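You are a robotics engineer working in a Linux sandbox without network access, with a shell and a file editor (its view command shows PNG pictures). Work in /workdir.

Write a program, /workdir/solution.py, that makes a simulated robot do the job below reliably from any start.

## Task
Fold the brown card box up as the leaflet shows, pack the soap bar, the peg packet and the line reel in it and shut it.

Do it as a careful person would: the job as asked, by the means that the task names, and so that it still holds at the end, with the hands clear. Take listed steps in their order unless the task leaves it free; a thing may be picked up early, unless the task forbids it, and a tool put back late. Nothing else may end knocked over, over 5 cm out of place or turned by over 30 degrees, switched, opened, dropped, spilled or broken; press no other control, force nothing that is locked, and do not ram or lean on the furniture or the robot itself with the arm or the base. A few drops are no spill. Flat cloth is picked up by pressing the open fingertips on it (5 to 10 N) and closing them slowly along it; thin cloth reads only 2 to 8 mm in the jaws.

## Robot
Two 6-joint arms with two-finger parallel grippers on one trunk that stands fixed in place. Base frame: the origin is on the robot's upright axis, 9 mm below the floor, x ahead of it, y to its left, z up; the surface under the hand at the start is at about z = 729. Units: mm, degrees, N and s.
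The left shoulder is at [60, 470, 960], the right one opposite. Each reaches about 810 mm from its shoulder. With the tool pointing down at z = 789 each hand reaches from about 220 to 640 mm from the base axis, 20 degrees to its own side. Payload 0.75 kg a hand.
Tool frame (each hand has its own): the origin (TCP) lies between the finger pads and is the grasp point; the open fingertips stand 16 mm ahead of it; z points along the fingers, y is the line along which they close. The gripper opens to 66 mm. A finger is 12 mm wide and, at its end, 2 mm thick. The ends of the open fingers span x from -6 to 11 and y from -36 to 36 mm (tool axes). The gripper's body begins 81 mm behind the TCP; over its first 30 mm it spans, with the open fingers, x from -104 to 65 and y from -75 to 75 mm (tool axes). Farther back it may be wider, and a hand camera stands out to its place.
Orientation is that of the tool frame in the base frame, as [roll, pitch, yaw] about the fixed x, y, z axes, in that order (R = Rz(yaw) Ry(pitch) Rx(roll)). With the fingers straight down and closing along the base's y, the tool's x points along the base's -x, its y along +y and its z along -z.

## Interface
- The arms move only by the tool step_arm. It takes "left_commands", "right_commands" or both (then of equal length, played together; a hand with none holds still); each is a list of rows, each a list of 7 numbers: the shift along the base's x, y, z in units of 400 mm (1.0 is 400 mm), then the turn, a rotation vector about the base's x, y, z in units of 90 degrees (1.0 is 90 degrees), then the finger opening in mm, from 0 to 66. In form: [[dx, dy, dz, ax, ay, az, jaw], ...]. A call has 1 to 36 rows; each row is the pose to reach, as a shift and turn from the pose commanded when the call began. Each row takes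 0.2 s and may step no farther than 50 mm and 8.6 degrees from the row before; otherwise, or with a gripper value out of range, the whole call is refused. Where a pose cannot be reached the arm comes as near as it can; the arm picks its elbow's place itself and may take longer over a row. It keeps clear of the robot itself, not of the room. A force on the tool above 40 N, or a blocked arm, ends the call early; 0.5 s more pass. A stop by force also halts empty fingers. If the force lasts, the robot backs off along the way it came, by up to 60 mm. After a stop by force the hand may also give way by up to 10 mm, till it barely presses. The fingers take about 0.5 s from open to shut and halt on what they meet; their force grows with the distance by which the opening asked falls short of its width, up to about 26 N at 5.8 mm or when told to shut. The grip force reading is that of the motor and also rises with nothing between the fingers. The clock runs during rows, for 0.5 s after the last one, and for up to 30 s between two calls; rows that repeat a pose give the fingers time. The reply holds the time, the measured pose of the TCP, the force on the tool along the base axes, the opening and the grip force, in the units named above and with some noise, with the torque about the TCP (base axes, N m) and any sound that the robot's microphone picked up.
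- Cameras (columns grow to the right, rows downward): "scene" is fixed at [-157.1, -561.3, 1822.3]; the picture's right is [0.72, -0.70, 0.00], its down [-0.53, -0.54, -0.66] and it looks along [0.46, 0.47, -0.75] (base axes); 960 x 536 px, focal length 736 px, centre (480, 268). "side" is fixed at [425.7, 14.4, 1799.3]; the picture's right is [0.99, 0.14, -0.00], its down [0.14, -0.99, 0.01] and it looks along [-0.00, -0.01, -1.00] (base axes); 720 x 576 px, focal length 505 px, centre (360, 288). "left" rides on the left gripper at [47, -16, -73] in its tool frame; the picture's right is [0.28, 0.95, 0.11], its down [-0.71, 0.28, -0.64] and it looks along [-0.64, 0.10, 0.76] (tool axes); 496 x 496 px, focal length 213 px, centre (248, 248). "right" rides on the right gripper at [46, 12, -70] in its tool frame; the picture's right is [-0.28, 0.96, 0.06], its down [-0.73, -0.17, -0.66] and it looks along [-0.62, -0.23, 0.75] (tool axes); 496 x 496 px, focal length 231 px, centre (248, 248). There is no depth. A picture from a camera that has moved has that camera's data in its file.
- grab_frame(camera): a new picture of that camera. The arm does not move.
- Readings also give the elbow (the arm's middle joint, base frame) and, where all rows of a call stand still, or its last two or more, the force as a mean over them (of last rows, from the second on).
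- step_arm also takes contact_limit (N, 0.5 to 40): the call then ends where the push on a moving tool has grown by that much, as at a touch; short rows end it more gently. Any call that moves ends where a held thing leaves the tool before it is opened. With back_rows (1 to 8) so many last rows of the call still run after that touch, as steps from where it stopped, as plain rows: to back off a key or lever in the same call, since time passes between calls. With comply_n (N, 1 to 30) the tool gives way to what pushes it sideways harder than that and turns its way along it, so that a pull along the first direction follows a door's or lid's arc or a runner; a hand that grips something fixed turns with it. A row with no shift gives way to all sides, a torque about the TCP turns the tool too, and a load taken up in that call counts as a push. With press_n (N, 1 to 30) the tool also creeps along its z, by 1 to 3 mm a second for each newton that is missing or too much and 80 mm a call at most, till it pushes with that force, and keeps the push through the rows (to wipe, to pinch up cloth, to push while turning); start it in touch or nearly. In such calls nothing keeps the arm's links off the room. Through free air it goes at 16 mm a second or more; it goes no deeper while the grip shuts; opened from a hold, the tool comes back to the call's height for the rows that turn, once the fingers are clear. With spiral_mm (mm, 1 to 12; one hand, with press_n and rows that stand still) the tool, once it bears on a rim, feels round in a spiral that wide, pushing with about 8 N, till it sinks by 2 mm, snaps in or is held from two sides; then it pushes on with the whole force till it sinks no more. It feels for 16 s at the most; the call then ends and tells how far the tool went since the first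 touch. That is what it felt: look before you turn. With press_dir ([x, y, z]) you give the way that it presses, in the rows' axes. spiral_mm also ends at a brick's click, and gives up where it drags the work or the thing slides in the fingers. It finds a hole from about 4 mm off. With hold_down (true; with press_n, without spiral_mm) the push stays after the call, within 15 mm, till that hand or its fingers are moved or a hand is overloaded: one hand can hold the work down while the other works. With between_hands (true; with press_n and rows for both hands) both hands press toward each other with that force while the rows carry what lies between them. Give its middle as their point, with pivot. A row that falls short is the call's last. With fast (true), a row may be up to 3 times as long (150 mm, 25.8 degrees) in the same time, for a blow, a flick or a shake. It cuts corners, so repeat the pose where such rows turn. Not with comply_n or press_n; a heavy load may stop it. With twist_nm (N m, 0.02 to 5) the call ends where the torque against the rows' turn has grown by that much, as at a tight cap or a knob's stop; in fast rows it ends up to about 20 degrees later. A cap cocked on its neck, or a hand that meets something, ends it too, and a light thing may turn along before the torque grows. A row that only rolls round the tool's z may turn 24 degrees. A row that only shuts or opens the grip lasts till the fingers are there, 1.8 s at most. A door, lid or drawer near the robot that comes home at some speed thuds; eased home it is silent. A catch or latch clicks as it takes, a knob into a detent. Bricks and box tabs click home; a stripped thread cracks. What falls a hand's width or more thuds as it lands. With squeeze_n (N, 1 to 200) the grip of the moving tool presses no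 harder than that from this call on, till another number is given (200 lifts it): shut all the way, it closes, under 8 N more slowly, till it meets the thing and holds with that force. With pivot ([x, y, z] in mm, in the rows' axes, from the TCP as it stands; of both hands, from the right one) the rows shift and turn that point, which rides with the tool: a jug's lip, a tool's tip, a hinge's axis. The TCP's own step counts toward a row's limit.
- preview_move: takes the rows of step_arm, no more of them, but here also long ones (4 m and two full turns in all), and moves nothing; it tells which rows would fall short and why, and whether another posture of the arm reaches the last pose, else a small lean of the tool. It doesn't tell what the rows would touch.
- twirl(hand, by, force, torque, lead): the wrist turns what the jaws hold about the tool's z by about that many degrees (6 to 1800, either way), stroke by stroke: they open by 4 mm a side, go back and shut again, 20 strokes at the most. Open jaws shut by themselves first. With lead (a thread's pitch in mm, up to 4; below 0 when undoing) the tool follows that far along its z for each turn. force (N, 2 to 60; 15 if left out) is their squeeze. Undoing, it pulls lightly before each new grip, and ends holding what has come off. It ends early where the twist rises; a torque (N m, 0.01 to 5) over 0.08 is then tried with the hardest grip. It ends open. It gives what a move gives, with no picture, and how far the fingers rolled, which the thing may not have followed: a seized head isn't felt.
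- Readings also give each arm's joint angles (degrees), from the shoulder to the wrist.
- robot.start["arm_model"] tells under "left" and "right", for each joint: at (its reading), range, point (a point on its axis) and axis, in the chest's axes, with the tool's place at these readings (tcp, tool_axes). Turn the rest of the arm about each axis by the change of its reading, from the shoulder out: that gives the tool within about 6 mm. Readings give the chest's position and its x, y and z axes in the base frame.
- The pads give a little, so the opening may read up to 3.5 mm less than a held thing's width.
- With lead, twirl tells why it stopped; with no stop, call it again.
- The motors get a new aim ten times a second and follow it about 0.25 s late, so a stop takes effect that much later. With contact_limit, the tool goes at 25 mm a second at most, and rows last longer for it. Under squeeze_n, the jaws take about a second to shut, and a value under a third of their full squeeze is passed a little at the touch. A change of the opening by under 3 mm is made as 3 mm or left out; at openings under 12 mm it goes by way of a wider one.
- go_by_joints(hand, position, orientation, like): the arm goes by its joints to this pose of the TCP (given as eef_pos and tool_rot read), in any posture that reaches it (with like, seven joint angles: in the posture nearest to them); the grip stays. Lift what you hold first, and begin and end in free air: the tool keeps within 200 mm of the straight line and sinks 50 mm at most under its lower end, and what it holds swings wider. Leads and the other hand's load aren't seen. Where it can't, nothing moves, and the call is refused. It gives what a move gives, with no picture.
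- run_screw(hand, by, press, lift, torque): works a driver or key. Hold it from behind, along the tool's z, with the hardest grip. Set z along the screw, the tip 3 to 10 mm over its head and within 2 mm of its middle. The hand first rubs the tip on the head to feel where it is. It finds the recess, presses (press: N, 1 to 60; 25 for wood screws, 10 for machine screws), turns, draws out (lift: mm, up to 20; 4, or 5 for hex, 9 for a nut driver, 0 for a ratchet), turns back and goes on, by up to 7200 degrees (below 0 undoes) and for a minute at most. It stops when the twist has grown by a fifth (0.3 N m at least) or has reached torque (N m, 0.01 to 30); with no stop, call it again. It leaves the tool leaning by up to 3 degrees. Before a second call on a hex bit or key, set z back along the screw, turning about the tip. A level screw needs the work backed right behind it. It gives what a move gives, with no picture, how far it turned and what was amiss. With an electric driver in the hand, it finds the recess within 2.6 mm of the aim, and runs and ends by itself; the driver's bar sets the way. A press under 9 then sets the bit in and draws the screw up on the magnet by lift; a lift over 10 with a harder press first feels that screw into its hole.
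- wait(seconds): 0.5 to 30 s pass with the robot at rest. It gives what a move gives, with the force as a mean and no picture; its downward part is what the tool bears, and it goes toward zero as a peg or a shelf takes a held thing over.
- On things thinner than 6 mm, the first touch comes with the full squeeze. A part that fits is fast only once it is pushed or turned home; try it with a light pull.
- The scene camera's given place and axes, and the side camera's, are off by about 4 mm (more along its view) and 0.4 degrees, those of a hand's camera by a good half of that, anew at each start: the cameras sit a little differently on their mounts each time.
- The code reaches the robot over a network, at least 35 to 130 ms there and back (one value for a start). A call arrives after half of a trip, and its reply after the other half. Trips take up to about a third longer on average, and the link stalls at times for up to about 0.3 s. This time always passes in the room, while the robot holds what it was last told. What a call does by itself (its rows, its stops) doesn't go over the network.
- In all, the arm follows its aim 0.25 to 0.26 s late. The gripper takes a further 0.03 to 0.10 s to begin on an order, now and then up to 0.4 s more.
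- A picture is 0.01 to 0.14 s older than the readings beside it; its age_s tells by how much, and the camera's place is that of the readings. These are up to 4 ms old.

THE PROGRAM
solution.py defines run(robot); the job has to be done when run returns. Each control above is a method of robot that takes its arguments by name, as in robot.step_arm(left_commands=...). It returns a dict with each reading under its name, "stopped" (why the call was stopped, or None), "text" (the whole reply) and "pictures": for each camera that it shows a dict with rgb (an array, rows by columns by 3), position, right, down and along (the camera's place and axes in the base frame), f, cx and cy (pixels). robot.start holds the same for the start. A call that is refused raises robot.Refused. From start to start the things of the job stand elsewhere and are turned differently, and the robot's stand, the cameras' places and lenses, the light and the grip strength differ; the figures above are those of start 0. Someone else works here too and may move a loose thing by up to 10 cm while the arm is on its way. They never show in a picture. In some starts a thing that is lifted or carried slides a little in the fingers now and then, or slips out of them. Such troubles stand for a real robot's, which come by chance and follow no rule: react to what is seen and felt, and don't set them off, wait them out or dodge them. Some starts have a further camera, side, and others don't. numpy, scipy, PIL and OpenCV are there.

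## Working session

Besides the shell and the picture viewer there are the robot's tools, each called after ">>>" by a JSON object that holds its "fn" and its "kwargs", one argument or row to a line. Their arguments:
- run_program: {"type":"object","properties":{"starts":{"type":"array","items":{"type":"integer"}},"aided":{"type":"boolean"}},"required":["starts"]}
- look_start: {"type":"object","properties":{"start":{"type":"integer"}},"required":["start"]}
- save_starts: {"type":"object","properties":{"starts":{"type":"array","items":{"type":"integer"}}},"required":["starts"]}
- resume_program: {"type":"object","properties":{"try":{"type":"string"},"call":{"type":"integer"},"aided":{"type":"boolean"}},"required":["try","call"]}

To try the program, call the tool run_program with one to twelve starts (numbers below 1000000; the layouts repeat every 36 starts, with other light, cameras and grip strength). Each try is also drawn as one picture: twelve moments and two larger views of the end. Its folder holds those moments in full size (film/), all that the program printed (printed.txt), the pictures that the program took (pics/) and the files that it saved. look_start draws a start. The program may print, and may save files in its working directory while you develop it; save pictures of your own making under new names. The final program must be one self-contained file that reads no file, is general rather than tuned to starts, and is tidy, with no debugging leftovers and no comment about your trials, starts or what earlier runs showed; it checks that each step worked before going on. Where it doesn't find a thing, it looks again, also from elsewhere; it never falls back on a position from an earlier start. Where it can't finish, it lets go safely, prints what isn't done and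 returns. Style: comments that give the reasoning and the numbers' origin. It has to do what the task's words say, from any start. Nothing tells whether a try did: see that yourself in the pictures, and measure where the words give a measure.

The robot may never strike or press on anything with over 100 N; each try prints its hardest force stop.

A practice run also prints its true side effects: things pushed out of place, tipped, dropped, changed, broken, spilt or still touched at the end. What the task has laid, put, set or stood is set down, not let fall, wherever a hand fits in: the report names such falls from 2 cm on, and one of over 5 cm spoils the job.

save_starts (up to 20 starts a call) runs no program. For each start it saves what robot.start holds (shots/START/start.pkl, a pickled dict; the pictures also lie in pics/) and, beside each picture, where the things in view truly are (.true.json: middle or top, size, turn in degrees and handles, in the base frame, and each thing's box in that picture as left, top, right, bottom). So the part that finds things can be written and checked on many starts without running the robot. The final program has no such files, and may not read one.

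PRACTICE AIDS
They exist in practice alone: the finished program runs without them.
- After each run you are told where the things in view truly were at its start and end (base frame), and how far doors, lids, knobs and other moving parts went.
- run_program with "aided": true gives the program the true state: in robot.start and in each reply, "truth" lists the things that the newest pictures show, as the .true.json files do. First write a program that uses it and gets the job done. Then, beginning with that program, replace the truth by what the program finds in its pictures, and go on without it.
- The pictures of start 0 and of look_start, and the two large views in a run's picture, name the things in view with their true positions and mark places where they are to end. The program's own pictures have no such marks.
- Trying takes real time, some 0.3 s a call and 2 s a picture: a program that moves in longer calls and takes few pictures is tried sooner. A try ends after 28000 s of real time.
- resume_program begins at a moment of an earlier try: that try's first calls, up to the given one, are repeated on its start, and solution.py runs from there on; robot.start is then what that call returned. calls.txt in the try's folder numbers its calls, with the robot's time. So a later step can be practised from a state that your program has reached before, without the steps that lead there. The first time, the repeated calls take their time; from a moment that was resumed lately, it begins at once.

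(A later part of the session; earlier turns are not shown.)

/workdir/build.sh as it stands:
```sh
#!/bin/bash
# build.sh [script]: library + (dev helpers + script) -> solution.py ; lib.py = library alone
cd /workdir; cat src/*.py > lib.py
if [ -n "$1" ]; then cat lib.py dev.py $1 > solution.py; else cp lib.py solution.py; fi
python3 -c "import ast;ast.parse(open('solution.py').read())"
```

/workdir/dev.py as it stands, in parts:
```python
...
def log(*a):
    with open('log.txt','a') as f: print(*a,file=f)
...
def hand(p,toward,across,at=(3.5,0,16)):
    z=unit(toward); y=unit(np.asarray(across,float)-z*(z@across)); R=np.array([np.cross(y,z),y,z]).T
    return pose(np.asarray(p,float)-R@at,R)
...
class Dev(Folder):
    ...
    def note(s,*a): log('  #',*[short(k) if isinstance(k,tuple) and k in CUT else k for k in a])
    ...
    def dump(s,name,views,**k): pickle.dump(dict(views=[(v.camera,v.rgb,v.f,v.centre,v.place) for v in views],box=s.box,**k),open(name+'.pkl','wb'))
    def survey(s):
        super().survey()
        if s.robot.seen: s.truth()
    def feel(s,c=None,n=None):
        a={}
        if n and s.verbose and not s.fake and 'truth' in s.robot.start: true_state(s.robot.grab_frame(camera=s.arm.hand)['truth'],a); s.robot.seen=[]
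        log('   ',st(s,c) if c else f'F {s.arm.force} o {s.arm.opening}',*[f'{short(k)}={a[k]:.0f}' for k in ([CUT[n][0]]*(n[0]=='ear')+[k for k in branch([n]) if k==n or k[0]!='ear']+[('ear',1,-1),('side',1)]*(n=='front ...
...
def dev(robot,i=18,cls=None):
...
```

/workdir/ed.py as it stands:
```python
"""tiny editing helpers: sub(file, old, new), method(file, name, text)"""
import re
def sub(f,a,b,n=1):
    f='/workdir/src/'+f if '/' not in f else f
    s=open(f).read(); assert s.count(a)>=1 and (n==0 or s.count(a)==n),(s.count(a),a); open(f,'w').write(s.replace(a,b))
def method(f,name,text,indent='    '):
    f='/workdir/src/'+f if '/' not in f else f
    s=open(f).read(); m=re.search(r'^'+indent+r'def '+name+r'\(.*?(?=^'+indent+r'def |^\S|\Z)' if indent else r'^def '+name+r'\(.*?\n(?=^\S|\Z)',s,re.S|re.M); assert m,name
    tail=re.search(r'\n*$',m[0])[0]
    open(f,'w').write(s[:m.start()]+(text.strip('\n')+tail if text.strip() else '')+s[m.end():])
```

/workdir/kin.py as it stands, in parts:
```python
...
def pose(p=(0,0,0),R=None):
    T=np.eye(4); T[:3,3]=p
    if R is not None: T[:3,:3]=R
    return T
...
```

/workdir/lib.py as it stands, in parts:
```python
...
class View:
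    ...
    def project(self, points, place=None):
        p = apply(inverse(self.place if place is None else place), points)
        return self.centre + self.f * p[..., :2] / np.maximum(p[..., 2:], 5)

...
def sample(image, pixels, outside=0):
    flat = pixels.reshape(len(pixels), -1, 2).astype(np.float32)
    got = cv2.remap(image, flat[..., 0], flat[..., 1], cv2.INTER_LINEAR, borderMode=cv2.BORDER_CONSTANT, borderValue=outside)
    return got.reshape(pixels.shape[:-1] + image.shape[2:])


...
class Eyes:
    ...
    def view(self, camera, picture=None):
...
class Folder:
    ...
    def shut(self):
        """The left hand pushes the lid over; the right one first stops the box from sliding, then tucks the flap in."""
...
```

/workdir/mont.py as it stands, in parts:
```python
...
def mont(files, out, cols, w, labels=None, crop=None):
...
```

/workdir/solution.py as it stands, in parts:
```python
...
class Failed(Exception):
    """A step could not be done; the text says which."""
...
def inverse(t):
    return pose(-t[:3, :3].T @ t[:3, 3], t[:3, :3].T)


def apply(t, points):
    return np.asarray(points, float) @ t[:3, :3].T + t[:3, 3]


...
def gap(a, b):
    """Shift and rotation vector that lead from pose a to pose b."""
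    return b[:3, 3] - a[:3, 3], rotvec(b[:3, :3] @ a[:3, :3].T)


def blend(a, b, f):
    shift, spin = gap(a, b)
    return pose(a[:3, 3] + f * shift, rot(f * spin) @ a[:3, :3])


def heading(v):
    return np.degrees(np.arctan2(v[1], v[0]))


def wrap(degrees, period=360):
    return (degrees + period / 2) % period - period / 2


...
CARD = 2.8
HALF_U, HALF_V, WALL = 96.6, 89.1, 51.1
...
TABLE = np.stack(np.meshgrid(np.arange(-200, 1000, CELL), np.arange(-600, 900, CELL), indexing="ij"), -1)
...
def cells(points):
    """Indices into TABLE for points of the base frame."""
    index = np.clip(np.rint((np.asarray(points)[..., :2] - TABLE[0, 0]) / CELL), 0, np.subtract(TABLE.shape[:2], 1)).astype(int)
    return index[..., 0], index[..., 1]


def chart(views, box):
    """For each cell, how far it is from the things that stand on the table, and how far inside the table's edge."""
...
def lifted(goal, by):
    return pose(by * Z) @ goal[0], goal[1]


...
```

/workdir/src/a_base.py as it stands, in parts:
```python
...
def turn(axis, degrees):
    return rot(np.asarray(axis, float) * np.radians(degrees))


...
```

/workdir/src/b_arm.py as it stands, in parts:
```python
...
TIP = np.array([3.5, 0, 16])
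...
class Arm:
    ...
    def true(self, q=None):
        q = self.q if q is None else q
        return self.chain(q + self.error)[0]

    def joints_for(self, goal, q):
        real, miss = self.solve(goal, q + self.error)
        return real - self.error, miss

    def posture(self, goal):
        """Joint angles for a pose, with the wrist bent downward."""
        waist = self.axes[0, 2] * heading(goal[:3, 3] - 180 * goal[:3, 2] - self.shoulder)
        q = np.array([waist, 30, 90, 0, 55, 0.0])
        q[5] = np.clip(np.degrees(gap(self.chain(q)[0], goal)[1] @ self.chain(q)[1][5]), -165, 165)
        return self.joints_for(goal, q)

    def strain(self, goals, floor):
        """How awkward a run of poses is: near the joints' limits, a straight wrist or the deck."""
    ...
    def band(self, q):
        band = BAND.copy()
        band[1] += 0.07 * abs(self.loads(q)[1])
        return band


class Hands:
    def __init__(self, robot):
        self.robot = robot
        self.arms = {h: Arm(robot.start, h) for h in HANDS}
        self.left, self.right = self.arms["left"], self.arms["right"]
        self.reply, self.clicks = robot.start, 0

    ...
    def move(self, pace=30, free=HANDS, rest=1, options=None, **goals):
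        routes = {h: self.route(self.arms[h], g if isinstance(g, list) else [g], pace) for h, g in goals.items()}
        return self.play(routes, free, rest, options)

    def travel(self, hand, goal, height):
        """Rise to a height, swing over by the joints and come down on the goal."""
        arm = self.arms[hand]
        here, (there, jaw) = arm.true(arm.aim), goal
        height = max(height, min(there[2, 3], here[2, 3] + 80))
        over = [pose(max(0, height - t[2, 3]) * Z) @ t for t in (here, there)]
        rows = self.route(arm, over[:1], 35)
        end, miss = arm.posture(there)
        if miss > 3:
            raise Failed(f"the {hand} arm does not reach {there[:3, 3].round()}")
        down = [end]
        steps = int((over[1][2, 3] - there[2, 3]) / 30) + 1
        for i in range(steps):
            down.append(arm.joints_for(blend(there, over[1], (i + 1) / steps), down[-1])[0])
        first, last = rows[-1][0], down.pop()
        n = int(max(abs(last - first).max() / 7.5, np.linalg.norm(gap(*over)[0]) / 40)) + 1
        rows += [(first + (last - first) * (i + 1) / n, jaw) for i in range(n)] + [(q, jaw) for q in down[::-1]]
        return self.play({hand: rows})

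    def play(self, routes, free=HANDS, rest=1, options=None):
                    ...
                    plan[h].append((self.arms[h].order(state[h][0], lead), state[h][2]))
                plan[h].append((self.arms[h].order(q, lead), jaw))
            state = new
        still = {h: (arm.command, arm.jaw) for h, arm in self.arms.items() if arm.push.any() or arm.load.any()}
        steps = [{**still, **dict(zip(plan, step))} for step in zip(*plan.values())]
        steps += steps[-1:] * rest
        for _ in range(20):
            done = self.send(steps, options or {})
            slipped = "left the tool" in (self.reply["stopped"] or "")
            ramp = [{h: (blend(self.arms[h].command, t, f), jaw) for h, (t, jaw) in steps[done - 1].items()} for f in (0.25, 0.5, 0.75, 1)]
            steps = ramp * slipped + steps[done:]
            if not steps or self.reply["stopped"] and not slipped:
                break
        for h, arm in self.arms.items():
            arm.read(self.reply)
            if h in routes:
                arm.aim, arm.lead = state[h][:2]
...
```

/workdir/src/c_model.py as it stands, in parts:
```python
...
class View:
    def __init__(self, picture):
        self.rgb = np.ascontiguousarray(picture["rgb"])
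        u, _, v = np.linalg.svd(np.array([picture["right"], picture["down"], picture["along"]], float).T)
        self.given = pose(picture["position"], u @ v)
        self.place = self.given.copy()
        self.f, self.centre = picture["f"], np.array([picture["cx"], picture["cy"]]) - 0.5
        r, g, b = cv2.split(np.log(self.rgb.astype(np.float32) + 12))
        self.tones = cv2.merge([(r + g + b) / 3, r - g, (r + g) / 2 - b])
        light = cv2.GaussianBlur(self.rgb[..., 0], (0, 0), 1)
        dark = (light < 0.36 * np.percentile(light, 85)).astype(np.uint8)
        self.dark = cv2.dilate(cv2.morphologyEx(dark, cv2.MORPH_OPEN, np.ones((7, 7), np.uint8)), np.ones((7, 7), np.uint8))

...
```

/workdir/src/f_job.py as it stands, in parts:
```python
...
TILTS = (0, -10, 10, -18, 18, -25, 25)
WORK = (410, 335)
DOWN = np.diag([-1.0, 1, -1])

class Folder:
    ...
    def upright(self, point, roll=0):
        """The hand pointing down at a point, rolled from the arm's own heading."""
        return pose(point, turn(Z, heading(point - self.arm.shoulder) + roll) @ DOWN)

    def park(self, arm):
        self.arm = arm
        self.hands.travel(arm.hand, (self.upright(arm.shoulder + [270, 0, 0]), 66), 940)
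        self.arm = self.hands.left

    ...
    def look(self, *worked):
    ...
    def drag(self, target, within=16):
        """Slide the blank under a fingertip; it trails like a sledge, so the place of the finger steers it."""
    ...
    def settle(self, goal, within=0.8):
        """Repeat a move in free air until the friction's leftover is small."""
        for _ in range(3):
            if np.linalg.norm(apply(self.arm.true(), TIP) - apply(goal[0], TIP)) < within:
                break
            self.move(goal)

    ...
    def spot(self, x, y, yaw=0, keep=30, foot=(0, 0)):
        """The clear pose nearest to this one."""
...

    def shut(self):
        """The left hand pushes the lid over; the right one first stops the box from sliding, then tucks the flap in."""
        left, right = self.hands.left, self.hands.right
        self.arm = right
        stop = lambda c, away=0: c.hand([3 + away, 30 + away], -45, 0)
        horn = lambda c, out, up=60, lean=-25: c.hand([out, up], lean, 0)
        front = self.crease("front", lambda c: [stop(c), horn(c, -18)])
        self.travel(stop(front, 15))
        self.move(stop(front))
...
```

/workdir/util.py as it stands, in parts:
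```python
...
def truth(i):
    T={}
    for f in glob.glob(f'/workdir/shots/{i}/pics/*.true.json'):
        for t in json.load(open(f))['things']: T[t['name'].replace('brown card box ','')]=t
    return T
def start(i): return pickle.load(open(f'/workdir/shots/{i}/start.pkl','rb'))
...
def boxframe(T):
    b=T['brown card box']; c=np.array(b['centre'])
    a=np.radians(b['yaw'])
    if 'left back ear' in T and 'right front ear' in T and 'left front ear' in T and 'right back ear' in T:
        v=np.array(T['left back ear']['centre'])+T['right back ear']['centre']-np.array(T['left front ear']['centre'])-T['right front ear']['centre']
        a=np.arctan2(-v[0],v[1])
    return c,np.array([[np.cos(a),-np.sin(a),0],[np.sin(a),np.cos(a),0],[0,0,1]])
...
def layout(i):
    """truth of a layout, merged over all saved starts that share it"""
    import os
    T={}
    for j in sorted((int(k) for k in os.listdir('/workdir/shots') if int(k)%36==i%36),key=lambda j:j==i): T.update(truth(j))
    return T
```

View /workdir/v/a.png

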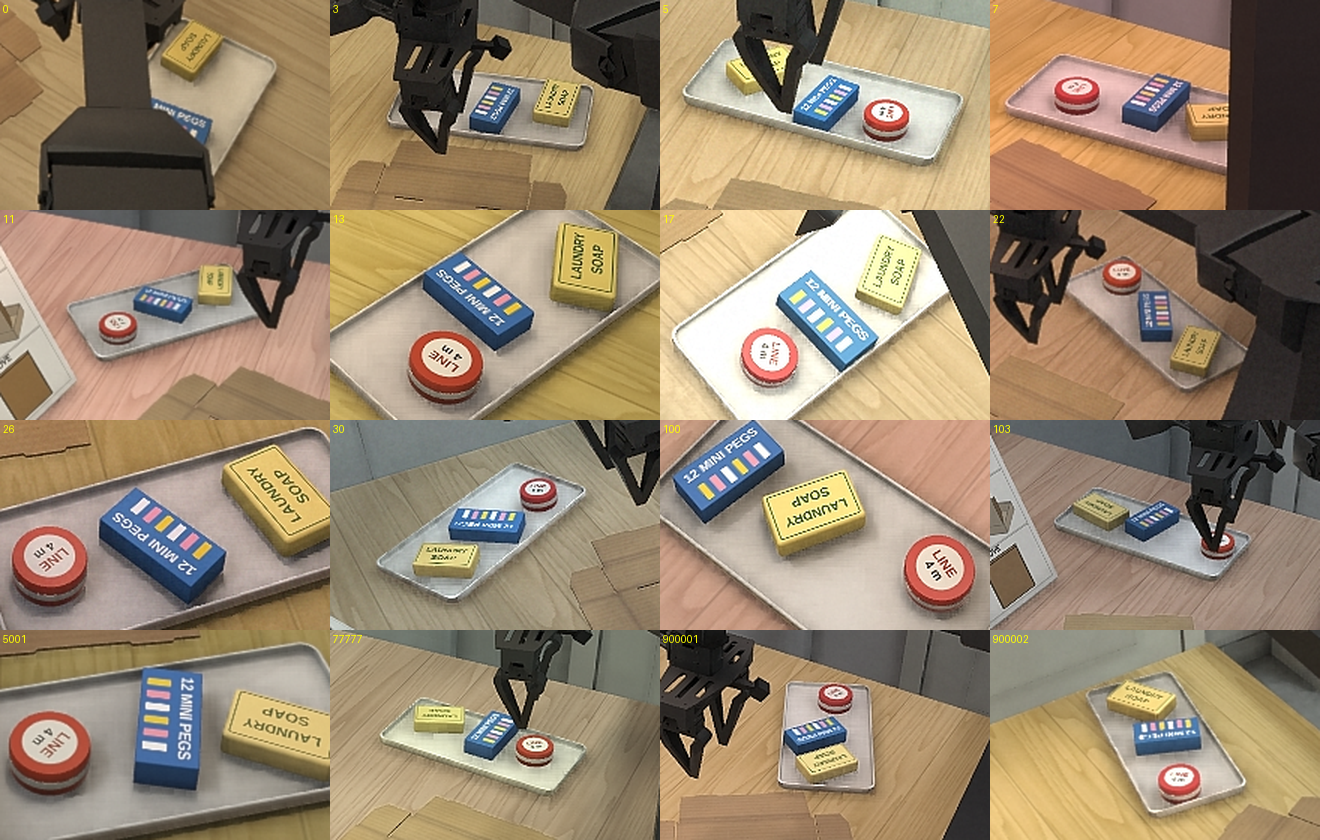

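```bash
cd /workdir && cat > an21.py <<'EOF'
from util import *; import os
N=('soap bar','peg packet','line reel')
ids=sorted(map(int,os.listdir('shots')),key=lambda j:(j%36,j))
for i in ids:
    T=truth(i); s=''
    far=0
    for n in N:
        if n in T:
            c=np.array(T[n]['centre'][:2]); r=np.linalg.norm(c-[60,-470]); l=np.linalg.norm(c-[60,470]); rad=np.degrees(np.arctan2(*(c-[60,-470])[::-1]))
            s+=f" {n[0]} {c[0]:.0f},{c[1]:.0f} r{r:.0f} l{l:.0f} d{(T[n]['yaw']-rad+90)%180-90:.0f}"; far=max(far,r)
    if far>575 or i>35: print(i,i%36,s)
EOF
python3 an21.py; python3 -c "
from util import *
m=start(0)['arm_model']['right']; print(m['range'],m['point'],m['tcp'])"
```

```text
0 0  s 622,-166 r639 l849 d-21 p 516,-214 r523 l822 d81 l 418,-233 r429 l789 d83
900001 1  s 397,-5 r574 l582 d-2 p 440,-62 r558 l654 d6 l 451,-173 r491 l753 d31
900002 2  s 384,-318 r358 l852 d-83 p 389,-229 r408 l773 d-58 l 419,-133 r492 l702 d-80
4 4  s 451,3 r614 l609 d-64 p 443,-103 r530 l689 d85 l 423,-172 r470 l738 d49
9 9  s 320,-102 r451 l628 d-6 p 413,-70 r533 l645 d18 l 499,-48 r609 l679 d22
11 11  s 515,-292 r489 l888 d84 p 575,-214 r575 l856 d-31 l 617,-136 r649 l823 d-69
12 12  s 430,-14 r587 l609 d81 p 413,-103 r509 l673 d-56 l 427,-182 r467 l748 d-0
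16 16  s 548,-92 r617 l744 d4 p 429,-101 r522 l680 d62 l 351,-133 r445 l670 d27
77777 17  s 505,-212 r514 l814 d-19 p 421,-188 r458 l751 d37 l 354,-164 r424 l699 d-22
77778 18  s 319,-212 r366 l730 d46 p 422,-237 r431 l794 d-75 l 489,-291 r465 l874 d-80
24 24  s 424,-202 r452 l764 d52 p 503,-203 r517 l806 d79 l 620,-193 r625 l868 d34
28 28  s 458,-112 r535 l705 d11 p 378,-117 r475 l668 d26 l 569,-103 r628 l766 d-62
100 28  s 458,-112 r535 l705 d11 p 378,-117 r475 l668 d26 l 569,-103 r628 l766 d-62
29 29  s 423,-172 r470 l738 d-32 p 511,-148 r554 l765 d69 l 572,-142 r608 l798 d49
101 29  s 423,-172 r470 l738 d-32 p 511,-148 r554 l765 d69 l 572,-143 r608 l799 d49
30 30  s 551,16 r691 l669 d-75 p 484,-32 r610 l657 d-77 l 400,-69 r526 l637 d-77
102 30  s 551,16 r691 l669 d-75 p 484,-33 r609 l658 d-77 l 400,-69 r526 l637 d-77
31 31  s 634,-231 r622 l906 d-44 p 547,-236 r540 l858 d42 l 430,-212 r451 l776 d22
103 31  s 634,-231 r622 l906 d-44 p 547,-236 r540 l858 d42 l 430,-212 r451 l776 d22
104 32  s 358,-220 r389 l752 d81 p 431,-158 r485 l729 d73 l 509,-129 r564 l749 d35
5000 32  s 358,-221 r388 l753 d81 p 431,-158 r485 l729 d73 l 509,-129 r564 l749 d35
105 33  s 439,-317 r409 l874 d-55 p 366,-296 r352 l825 d39 l 280,-301 r277 l802 d-1
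5001 33  s 439,-317 r409 l874 d-55 p 366,-296 r352 l825 d39 l 281,-301 r278 l802 d-0
34 34  s 375,-169 r436 l712 d82 p 439,-115 r519 l697 d-70 l 522,-23 r643 l676 d39
106 34  s 375,-169 r436 l712 d82 p 439,-115 r519 l697 d-70 l 522,-23 r643 l676 d39
5002 34  s 375,-169 r436 l712 d82 p 439,-115 r519 l697 d-70 l 522,-23 r643 l676 d39
107 35  s 292,-200 r356 l709 d-15 p 377,-201 r416 l742 d48 l 454,-196 r480 l774 d81
5003 35  s 292,-200 r356 l709 d-15 p 377,-201 r416 l742 d48 l 454,-196 r480 l774 d81
[[-175.0, 175.0], [-104.0, 70.0], [0.0, 0.0], [2.0, 178.0], [-175.0, 175.0], [-105.0, 126.0], [-175.0, 175.0]] [[60.0, -470.0, -48.1], [60.0, -470.0, 0.0], [60.0, -470.0, 0.0], [144.2, -396.2, 284.6], [293.9, -265.0, 265.5], [368.8, -199.4, 255.9], [367.6, -199.9, 151.1]] [366.7, -200.4, 56.1]
```

```bash
cd /workdir
cat > an22.py <<'EOF'
from util import *; from mont import mont; import lib
ims=[]
x,y=np.meshgrid(np.arange(700,100,-3.),np.arange(250,-350,-3.),indexing='ij')
for i in range(36):
    s=start(i); z=truth(i)['brown card box']['centre'][2] if 'brown card box' in truth(i) else 721
    v=lib.View(s['pictures']['side']); im=lib.sample(v.rgb,v.project(np.dstack([x,y,0*x+z])))
    im=np.clip(im*(200/np.percentile(im,95)),0,255).astype(np.uint8)
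    im[abs(x-250)<1.6]=(0,255,255); d=np.hypot(x-60,abs(y)+470); im[(abs(d-600)<1.6)&(x>250)]=(0,255,0)
    ims.append(Image.fromarray(im))
mont(ims,'v/a.png',9,200,list(range(36)))
EOF
python3 an22.py
```

```text
(no output)
```

View /workdir/v/a.png

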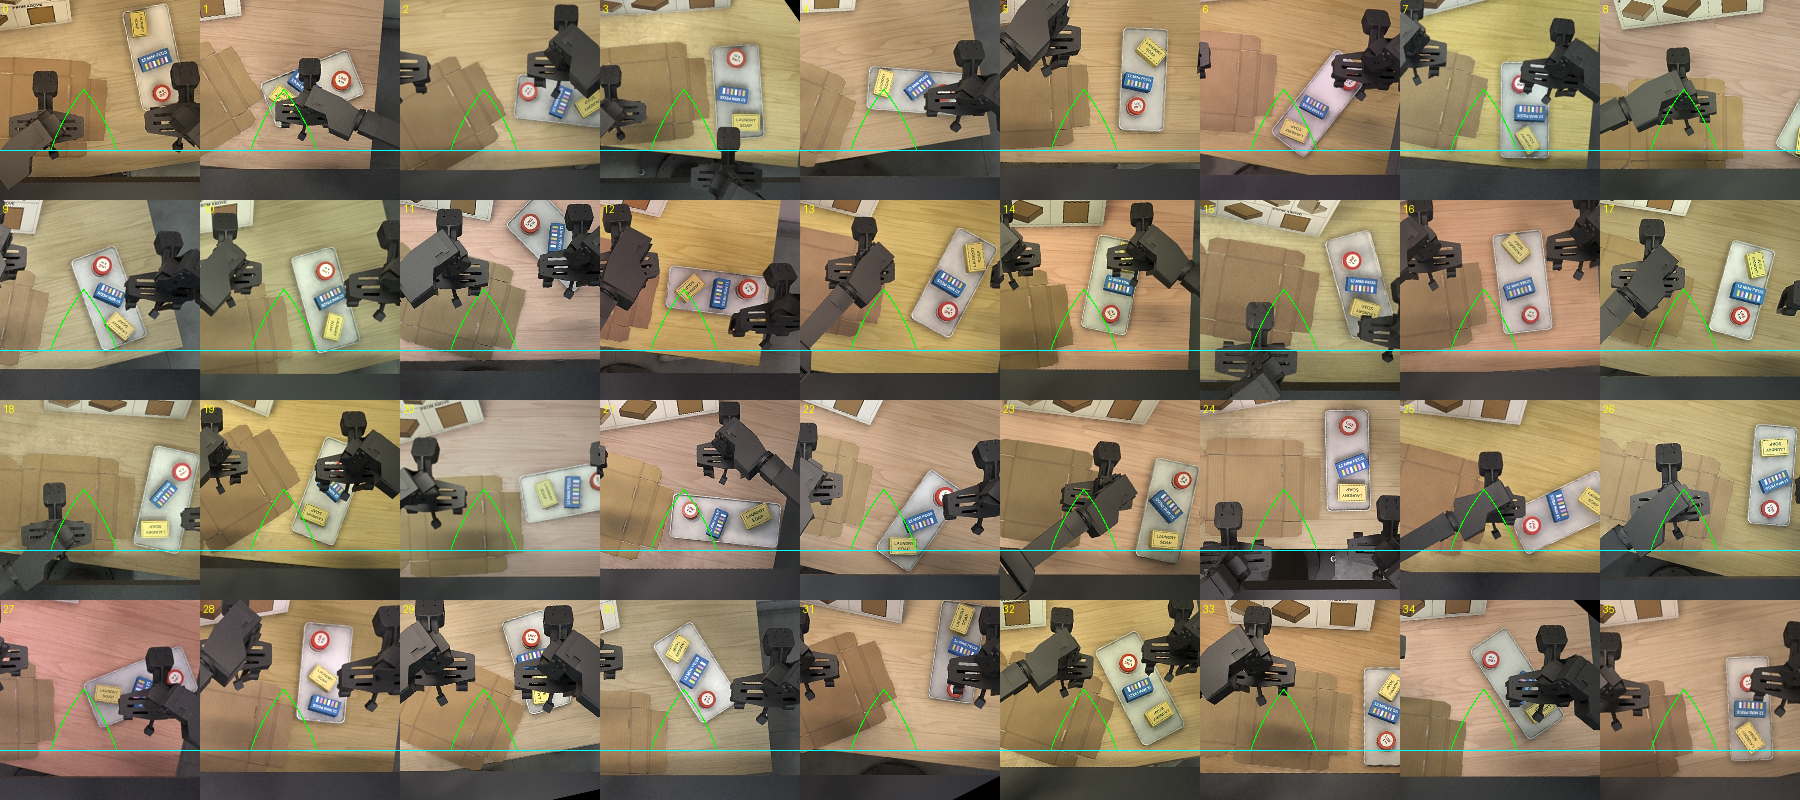

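```bash
cd /workdir && cat > /tmp/e.py <<'EOF'
from ed import *
sub('c_model.py','light = cv2.GaussianBlur(self.rgb[..., 0], (0, 0), 1)','light = cv2.GaussianBlur(self.rgb.max(2), (0, 0), 1)')
open('src/d_goods.py','w').write('''
# ---------------------------------------------------------------- the goods

GOODS = {"soap bar": (80, 50, [0, -0.8, 1]), "peg packet": (86, 42, [0, -0.5, -0.5]), "line reel": (54, 54, [0, 0.75, -0.35])}
TALL = 22
FINE = 1.25


def traits(view, grid, hue):
    """What a view shows on a level grid: the way that edges run (two numbers), colour, and print; and where it shows it."""
    pixels = view.project(grid)
    tones = cv2.GaussianBlur(sample(cv2.GaussianBlur(view.tones, (0, 0), 0.7), pixels), (0, 0), 0.6)
    seen = 1 - cv2.dilate(sample(view.dark, pixels, 1), np.ones((5, 5), np.uint8)).astype(np.float32)
    gx, gy = np.gradient(tones / np.float32([0.03, 0.012, 0.02]), axis=(0, 1))
    xx, xy, yy = [cv2.GaussianBlur((a * b).sum(2), (0, 0), 0.7) for a, b in ((gx, gx), (gx, gy), (gy, gy))]
    colour = tones @ np.float32(hue)
    colour -= cv2.blur(colour * seen, (121, 121)) / (cv2.blur(seen, (121, 121)) + 0.01)
    a, b, c = [cv2.blur(m * seen, (7, 7)) for m in (xx, xy, yy)]
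    busy = a + c - np.hypot(a - c, 2 * b)
    return np.dstack([(xx - yy) / (xx + yy + 3), 2 * xy / (xx + yy + 3), colour, busy / (busy + 3)]) * seen[..., None], seen


def stencil(name, yaw, scale):
    """The weights that the traits have for a thing's top, turned by yaw."""
    length, width, _ = GOODS[name]
    x, y = np.mgrid[-48:49, -48:49] * FINE
    u, v, _ = np.moveaxis(np.dstack([x, y, 0 * x]) @ turn(Z, yaw), -1, 0)
    out = np.hypot(u, v) - scale * width / 2 if length == width else np.maximum(abs(u) - scale * length / 2, abs(v) - scale * width / 2)
    gx, gy = np.gradient(np.tanh(out / 2))
    rim, halo, label = [band / band.sum() for band in ((-9 < out) & (out < -1), (2 < out) & (out < 12), out < -10)]
    return np.dstack([*np.array([gx * gx - gy * gy, 2 * gx * gy]) / (gx * gx + gy * gy).sum(), 3 * (rim - halo), 0.5 * label]).astype(np.float32)


def locate(views, name, centre, reach, scales=(1,)):
    """The pose of a thing's top on the level plane through a centre, within reach of it; and how well it fits."""
    steps = np.arange(-reach - 60, reach + 60.1, FINE)
    grid = np.stack(np.meshgrid(steps, steps, 0, indexing="ij"), -1)[:, :, 0] + centre
    maps, seen = [sum(part) for part in zip(*[traits(view, grid, GOODS[name][2]) for view in views])]
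    maps /= np.maximum(seen, 1)[..., None]
    best = -np.inf, None
    for yaw in range(0, 180, 4 if GOODS[name][0] > GOODS[name][1] else 180):
        for scale in scales:
            _, fit, _, (j, i) = cv2.minMaxLoc(cv2.matchTemplate(maps, stencil(name, yaw, scale), cv2.TM_CCORR))
            if fit > best[0]:
                best = fit, pose(grid[i + 48, j + 48], turn(Z, yaw)), scale, (maps[i:i + 97, j:j + 97] * stencil(name, yaw, scale)).sum((0, 1))
    return best

''')
EOF
PYTHONPATH=. python3 /tmp/e.py && ./build.sh && cat > an23.py <<'EOF'
from util import *; import lib,time,sys
np.set_printoptions(precision=2,suppress=True)
R={}
for i in range(int(sys.argv[1]),36,2):
    s=start(i); T=layout(i); z=T['brown card box']['centre'][2]
    for cam in ('side',):
        v=lib.View(s['pictures'][cam])
        for n in lib.GOODS:
            if n not in T: continue
            c=np.array([*T[n]['centre'][:2],z+24])
            hid=lib.sample(v.dark,v.project(c+np.array([[[a,b,0] for a in(-30,0,30) for b in(-30,0,30)]])),1).mean()
            t=time.time(); f,p,sc,parts=lib.locate([v],n,[450,-100,z+24],350); t=time.time()-t
            d=np.linalg.norm(p[:2,3]-c[:2]); ok=d<15
            R.setdefault((n,ok),[]).append(round(f,2))
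            if not ok: print(i,cam,n,'hid %.1f'%hid,'fit %.2f'%f,p[:2,3],'d %.0f'%d,parts,'%.1fs'%t)
for k in sorted(R): print(k,sorted(R[k]))
EOF
(python3 an23.py 0 > /tmp/a0 & python3 an23.py 1 > /tmp/a1; wait); cat /tmp/a0 /tmp/a1
```

```text
4 side line reel hid 0.4 fit 0.73 [ 440. -105.] d 69 [0.03 0.22 0.08 0.4 ] 0.1s
6 side line reel hid 0.7 fit 0.70 [381.25 -86.25] d 131 [0.09 0.16 0.04 0.4 ] 0.1s
14 side soap bar hid 0.8 fit 1.00 [661.25  25.  ] d 208 [0.5  0.   0.49 0.01] 2.4s
34 side soap bar hid 0.7 fit 0.84 [680.  80.] d 394 [0.44 0.01 0.36 0.03] 2.8s
34 side peg packet hid 0.7 fit 0.96 [688.75  18.75] d 283 [0.49 0.03 0.43 0.01] 2.7s
('line reel', np.False_) [0.7, 0.73]
('line reel', np.True_) [1.46, 1.51, 1.83, 2.01, 2.03, 2.15, 2.25, 2.29, 2.31, 2.31, 2.37, 2.38, 2.4, 2.41, 2.46, 2.52]
('peg packet', np.False_) [0.96]
('peg packet', np.True_) [1.51, 1.73, 1.81, 1.89, 1.91, 1.92, 1.97, 1.98, 1.99, 2.09, 2.13, 2.15, 2.15, 2.2, 2.29, 2.3, 2.38]
('soap bar', np.False_) [0.84, 1.0]
('soap bar', np.True_) [1.34, 1.45, 1.69, 1.74, 1.85, 1.86, 1.94, 1.97, 2.03, 2.03, 2.17, 2.17, 2.18, 2.27, 2.32, 2.37]
1 side peg packet hid 0.4 fit 0.94 [683.75 153.75] d 326 [0.5  0.04 0.39 0.01] 2.9s
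11 side soap bar hid 1.0 fit 0.97 [718.75 215.  ] d 546 [0.06 0.37 0.45 0.1 ] 2.8s
19 side peg packet hid 0.4 fit 1.08 [308.75 -63.75] d 143 [0.28 0.3  0.5  0.  ] 2.8s
19 side line reel hid 0.8 fit 0.50 [ 551.25 -136.25] d 75 [0.26 0.18 0.05 0.  ] 0.1s
29 side soap bar hid 0.6 fit 1.03 [775.  70.] d 427 [0.47 0.03 0.51 0.02] 2.8s
29 side peg packet hid 0.2 fit 1.25 [ 527.5 -125. ] d 28 [0.32 0.05 0.54 0.34] 2.8s
31 side line reel hid 0.3 fit 0.75 [ 560.  -217.5] d 130 [0.15 0.17 0.02 0.41] 0.1s
('line reel', np.False_) [0.5, 0.75]
('line reel', np.True_) [0.9, 1.11, 1.34, 1.8, 1.89, 2.05, 2.12, 2.13, 2.16, 2.17, 2.28, 2.29, 2.34, 2.35, 2.35, 2.6]
('peg packet', np.False_) [0.94, 1.08, 1.25]
('peg packet', np.True_) [1.04, 1.45, 1.6, 1.6, 1.63, 1.66, 1.72, 1.9, 1.96, 2.03, 2.05, 2.08, 2.25, 2.33, 2.58]
('soap bar', np.False_) [0.97, 1.03]
('soap bar', np.True_) [1.44, 1.45, 1.62, 1.71, 1.78, 1.81, 1.89, 2.1, 2.11, 2.14, 2.15, 2.17, 2.25, 2.25, 2.27, 2.32]
```

```bash
cd /workdir && cat > /tmp/e.py <<'EOF'
from ed import *
g='d_goods.py'
sub(g,'"""What a view shows on a level grid: the way that edges run (two numbers), colour, and print; and where it shows it."""','"""What a view shows on a level grid: the way that edges run (two numbers), colour, and print."""')
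sub(g,' * seen[..., None], seen',' * seen[..., None]')
method(g,'locate','''
def locate(view, name, centre, reach):
    """How well a thing's top fits the level plane through a centre at best, within reach of it; its pose and its width."""
    length, width, hue = GOODS[name]
    steps = np.arange(-reach - 60, reach + 60.1, FINE)
    grid = np.stack(np.meshgrid(steps, steps, 0, indexing="ij"), -1)[:, :, 0] + centre
    maps, found = traits(view, grid, hue), []
    for yaw in range(0, 180, 180 if length == width else 10 if reach > 50 else 3):
        for scale in (1,) if reach > 50 else (0.94, 1, 1.06):
            _, fit, _, (j, i) = cv2.minMaxLoc(cv2.matchTemplate(maps, stencil(name, yaw, scale), cv2.TM_CCORR))
            found.append((fit, pose(grid[i + 48, j + 48], turn(Z, yaw)), scale * width))
    best = max(found, key=lambda option: option[0])
    return locate(view, name, best[1][:3, 3], 10) if reach > 50 else best
''',indent='')
b='b_arm.py'
method(b,'travel','''
    def travel(self, hand, goal, height):
        """Rise to a height, swing over by the joints and come down on the goal."""
        arm = self.arms[hand]
        here, (there, jaw) = arm.true(arm.aim), goal
        height = max(height, min(there[2, 3], here[2, 3] + 80))
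        over = [pose(max(0, height - t[2, 3]) * Z) @ t for t in (here, there)]
        end, miss = arm.posture(there)
        if miss > 3:
            raise Failed(f"the {hand} arm does not reach {there[:3, 3].round()}")
        up, down = [arm.aim], [end]
        for path, low, high in ((up, here, over[0]), (down, there, over[1])):
            for f in np.linspace(0, 1, int((high[2, 3] - low[2, 3]) / 32) + 2)[1:]:
                path.append(arm.joints_for(blend(low, high, f), path[-1])[0])
        first, last = up[-1], down.pop()
        n = int(max(abs(last - first).max() / 7.5, np.linalg.norm(gap(*over)[0]) / 40)) + 1
        rows = [(q, arm.jaw) for q in up[1:]] + [(q, jaw) for q in [*np.linspace(first, last, n + 1)[1:], *down[::-1]]]
        return self.play({hand: rows})
''')
sub(b,'''slipped = "left the tool" in (self.reply["stopped"] or "")''','''slipped = "left the tool" in (self.reply["stopped"] or "") and not self.carrying''')
sub(b,'self.reply, self.clicks = robot.start, 0','self.reply, self.clicks, self.carrying = robot.start, 0, False')
f='f_job.py'
sub(f,'''    def shut(self):''','''    def use(self, arm):
        """Work with this arm from now on; the other one gets out of its way."""
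        if arm is not self.arm:
            self.park(self.arm)
            self.arm = arm

    def resting(self, thing):
        """A thing's pose let down on what lies under it: the box's floor, the tray or the table."""
        boxed = abs(apply(inverse(self.box), thing[:3, 3])[:2]).max() < HALF_V
        height = CARD / 2 if boxed else 2.6 if self.room[cells(thing[:3, 3])] < 0 else -CARD / 2
        return pose([*thing[:2, 3], self.box[2, 3] + height], thing[:3, :3])

    def seek(self, name):
        """Look for a thing with the fixed cameras, then with the hands' cameras from several places."""
        self.park(self.arm)
        stations = [("right", 390, -170), ("right", 470, -130), ("right", 300, -250), ("left", 300, 90), ("left", *self.box[:2, 3])]
        found = []
        for camera, *point in [[camera] for camera in self.eyes.fixed] + stations:
            if point:
                self.use(self.hands.arms[camera])
                self.travel((self.upright(np.array([*point, 950])), 66))
            found.append(locate(self.eyes.view(camera), name, [450, -70, self.box[2, 3] + TALL], 400))
            self.found(name, camera, found[-1])
            if found[-1][0] > 1.6:
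                break
        return self.resting(max(found, key=lambda option: option[0])[1])

    def halfway(self):
        """A free place on the table that both hands reach."""
        points = np.mgrid[290:421:5, -60:121:5, 0:1].reshape(3, -1).T + (self.box[2, 3] - CARD / 2) * Z
        near = np.linalg.norm(points[:, None, :2] - self.rim()[:, :2], axis=2).min(1)
        room = np.min([self.room[cells(points)], self.inland[cells(points)] + 10, near - 20], 0)
        far = np.max([np.linalg.norm(points - arm.shoulder, axis=1) for arm in self.hands.arms.values()], 0)
        return points[np.argmin(far + 4 * np.maximum(0, 65 - room) + abs(points[:, 0] - 310))]

    def carriage(self, name, thing):
        """The easiest way to take a thing: the arm, the hand's pose on the thing, and where it goes (its slot, else halfway)."""
        slot, halfway = self.box @ pose([*PLACES[name], CARD / 2]), self.halfway()
        holds = []
        for tilt, skew, spin in np.ndindex(9, 3, 12):
            tilt, skew, spin = 9 * tilt - 36, 7 * skew - 7, 30 * spin
            if name == "line reel" or spin % 180 == 0:
                r = turn(Z, spin) @ turn(Y, tilt) @ turn(X, skew) @ DOWN
                holds.append((abs(tilt) / 7 + abs(skew) / 2, spin, pose((12 + abs(tilt) / 20 + abs(skew) / 2.5) * Z - r @ (TIP - 8 * Z), r)))
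        best, working = (np.inf,), self.arm
        for cost, spin, hold in sorted(holds, key=lambda option: option[0]):
            take = thing @ hold
            for self.arm in self.hands.arms.values():
                if cost < best[0] and np.linalg.norm(apply(take, -200 * Z) - self.arm.shoulder) < 600:
                    swing = heading(halfway - self.arm.shoulder) - heading(thing[:3, 3] - self.arm.shoulder)
                    targets = [(0, slot @ pose(r=turn(Z, a - spin))) for a in (0, 180)]
                    targets += [(8, pose(halfway, turn(Z, swing + a) @ thing[:3, :3])) for a in (0, -50, 50)]
                    for detour, target in targets:
                        if cost + detour < best[0] and np.linalg.norm(apply(target @ hold, -200 * Z) - self.arm.shoulder) < 600:
                            path = [(pose(up * Z) @ blend(take, target @ hold, f), 0) for f, up in ((0, 0), (0, 60), (0.3, 60), (0.7, 60), (1, 60), (1, 0))]
                            total = cost + detour + self.strain(path) + np.linalg.norm(gap(thing, target)[1]) / 3
                            best = min(best, (total, self.arm, hold, target), key=lambda option: option[0])
        self.arm = working
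        if best[0] > 100:
            raise Failed(f"the {name} lies out of reach")
        self.note("carry", name, round(best[0], 1), best[1].hand, best[2][:3, 2].round(2), best[3][:2, 3])
        return best[1:]

    def carry(self, take, put, width, rise):
        """Pick a thing up and set it down; tell whether it came along."""
        wide = min(66, width + 11)
        self.move(lifted((take, wide), 26))
        self.settle(lifted((take, wide), 26))
        self.move(lifted((take, wide), 8), 6, True)
        held = self.arm.true()[2, 3] < take[2, 3] + 12
        if held:
            self.move([(take, wide)] * 2, 6, True, 0)
            self.move([(take, 0)] * 7, 6, True, squeeze_n=10)
            self.hands.carrying = True
            for goal, pace in ((lifted((take, 0), rise), 10), (lifted((put, 0), rise), 20), ((put, 0), 8)):
                self.feel()
                held = held and self.arm.opening > width - 10 and not self.move(goal, pace, squeeze_n=10)
            self.hands.carrying = False
        here = self.arm.true(), min(66, self.arm.opening + 10) if held else wide
        self.move([here] * 3 + [lifted(here, 60)], 15)
        return held

    def stow(self, name, thing=None):
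        """Bring a thing to its slot in the box, with a close look before each grasp; tell where it lies."""
        for _ in range(10):
            thing = self.seek(name) if thing is None else thing
            arm, hold, _ = self.carriage(name, thing)
            self.use(arm)
            self.travel((thing @ hold @ pose(-75 * Z), 66))
            fit, top, width = locate(self.eyes.view(arm.hand), name, thing[:3, 3] + TALL * Z, 110)
            self.found(name, arm.hand, (fit, top, width))
            moved, thing = np.linalg.norm((top - thing)[:2, 3]) > 20, self.resting(top)
            off = inverse(self.box @ pose([*PLACES[name], 0])) @ thing
            if fit < 1:
                thing = None
            elif abs(off[:2, 3]).max() < 8 and (name == "line reel" or abs(off[1, 0]) < 0.2):
                return thing
            elif not moved:
                arm, hold, target = self.carriage(name, thing)
                self.use(arm)
                self.travel((thing @ hold @ pose(-75 * Z), 66))
                clear = all(apply(inverse(self.box), t[:3, 3])[1] < -HALF_V for t in (thing, target))
                thing = target if self.carry(thing @ hold, target @ hold, width, 38 if clear else 64) else thing
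        raise Failed(f"the {name} is not packed")

    def pack(self):
        packed = {name: self.stow(name) for name in GOODS}
        self.look()
        for name, thing in packed.items():
            self.stow(name, thing)

    def shut(self):''')
sub(f,'''WORK = (410, 335)
''','''PLACES = {"soap bar": (-33, -22), "peg packet": (0, 46), "line reel": (48, -22)}
''')
sub('/workdir/dev.py','''    def survey(s):''','''    def found(s,name,camera,f):
        t=[t for t in s.robot.seen if t['name']==name][-1:]; s.robot.seen=[]; p=f[1]
        e=[f"| err {p[:2,3]-t[0]['centre'][:2]-(s.off-np.eye(4))[:2]@p[:,3]} {wrap(heading(p[:3,0])-t[0]['yaw'],180):.0f} w{f[2]-t[0]['size'][1]:+.0f}"] if t and hasattr(s,'off') else []
        log(s.robot.n-1,f"t{s.hands.reply['t']:.0f}",name[:4],camera,f'fit {f[0]:.2f}',p[:2,3].round(),round(heading(p[:3,0])),*e)
    def survey(s):''')
EOF
PYTHONPATH=. python3 /tmp/e.py && cat > x/p1.py <<'EOF'
def main(robot):
    J=dev(robot)
    J.survey(); J.drag(J.spot(400,330),30); J.pack()
EOF
./build.sh x/p1.py && cat > an24.py <<'EOF'
# planner feasibility on all layouts
from util import *; import time,sys,runpy
S=runpy.run_path('solution.py'); globals().update({k:v for k,v in S.items() if k not in('start','truth') and k[:2]!='__'})
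class R: pass
for i in range(int(sys.argv[1]),36,2):
    r=R(); r.start=start(i); T=layout(i); J=Folder(r); out=[]; J.note=lambda *a:out.append(a)
    z=T['brown card box']['centre'][2]; c,Rm=boxframe(T)
    J.room,J.inland=chart(list(J.eyes.first.values()),pose(c,Rm))
    if 'small white tray' in T:
        t=T['small white tray']; p=(TABLE-t['centre'][:2])@turn(Z,t['yaw'])[:2,:2]; d=abs(p)-np.array(t['size'][:2])/2; J.room=np.where(d.max(2)<0,d.max(2),np.linalg.norm(np.maximum(d,0),axis=2))
    J.inland=TABLE[...,0]-230
    J.box=pose([390,230,z]); J.angles={('side',1):90,('side',-1):90,'front':90,'top':86,'inner':93,'back':35,'flap':65,('wing',1):95,('wing',-1):95,**{('ear',s,e):85 for s in (1,-1) for e in (1,-1)}}
    s=''; t0=time.time(); worst=0
    for n in GOODS:
        if n not in T: continue
        th=J.resting(pose(T[n]['centre'],turn(Z,T[n]['yaw'])))
        for leg in range(2):
            try: a,h,tg=J.carriage(n,th)
            except Failed as e: s+=f' {n[0]} FAIL'; worst=99; break
            s+=f" {n[0] if leg==0 else '>'}{a.hand[0].upper()} {out[-1][2]:.0f}/{np.degrees(np.arccos(-h[2,2])):.0f}"; worst=max(worst,out[-1][2])
            th=tg
            if tg[1,3]>150: break
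    if worst>14: print(i,J.halfway()[:2],s,'%.0fs'%(time.time()-t0))
EOF
(python3 an24.py 0 > /tmp/a0 2>&1 & python3 an24.py 1 > /tmp/a1 2>&1; wait); cat /tmp/a0 /tmp/a1
```

```text
0 [310.   0.]  sR 15/27 >L 0/0 pR 8/0 >L 0/0 lR 8/0 >L 0/0 1s
6 [385.  55.]  sL 2/9 pR 17/18 >L 0/0 lR 13/27 >L 0/0 3s
34 [310.   0.]  sR 8/0 >L 0/0 pR 8/0 >L 0/0 lL 14/36 3s
11 [310.   0.]  sR 8/0 >L 0/0 pR 11/18 >L 0/0 lR 18/27 >L 0/0 4s
31 [310.   0.]  sR 18/28 >L 0/0 pR 8/0 >L 0/0 lR 8/0 >L 0/0 1s
```

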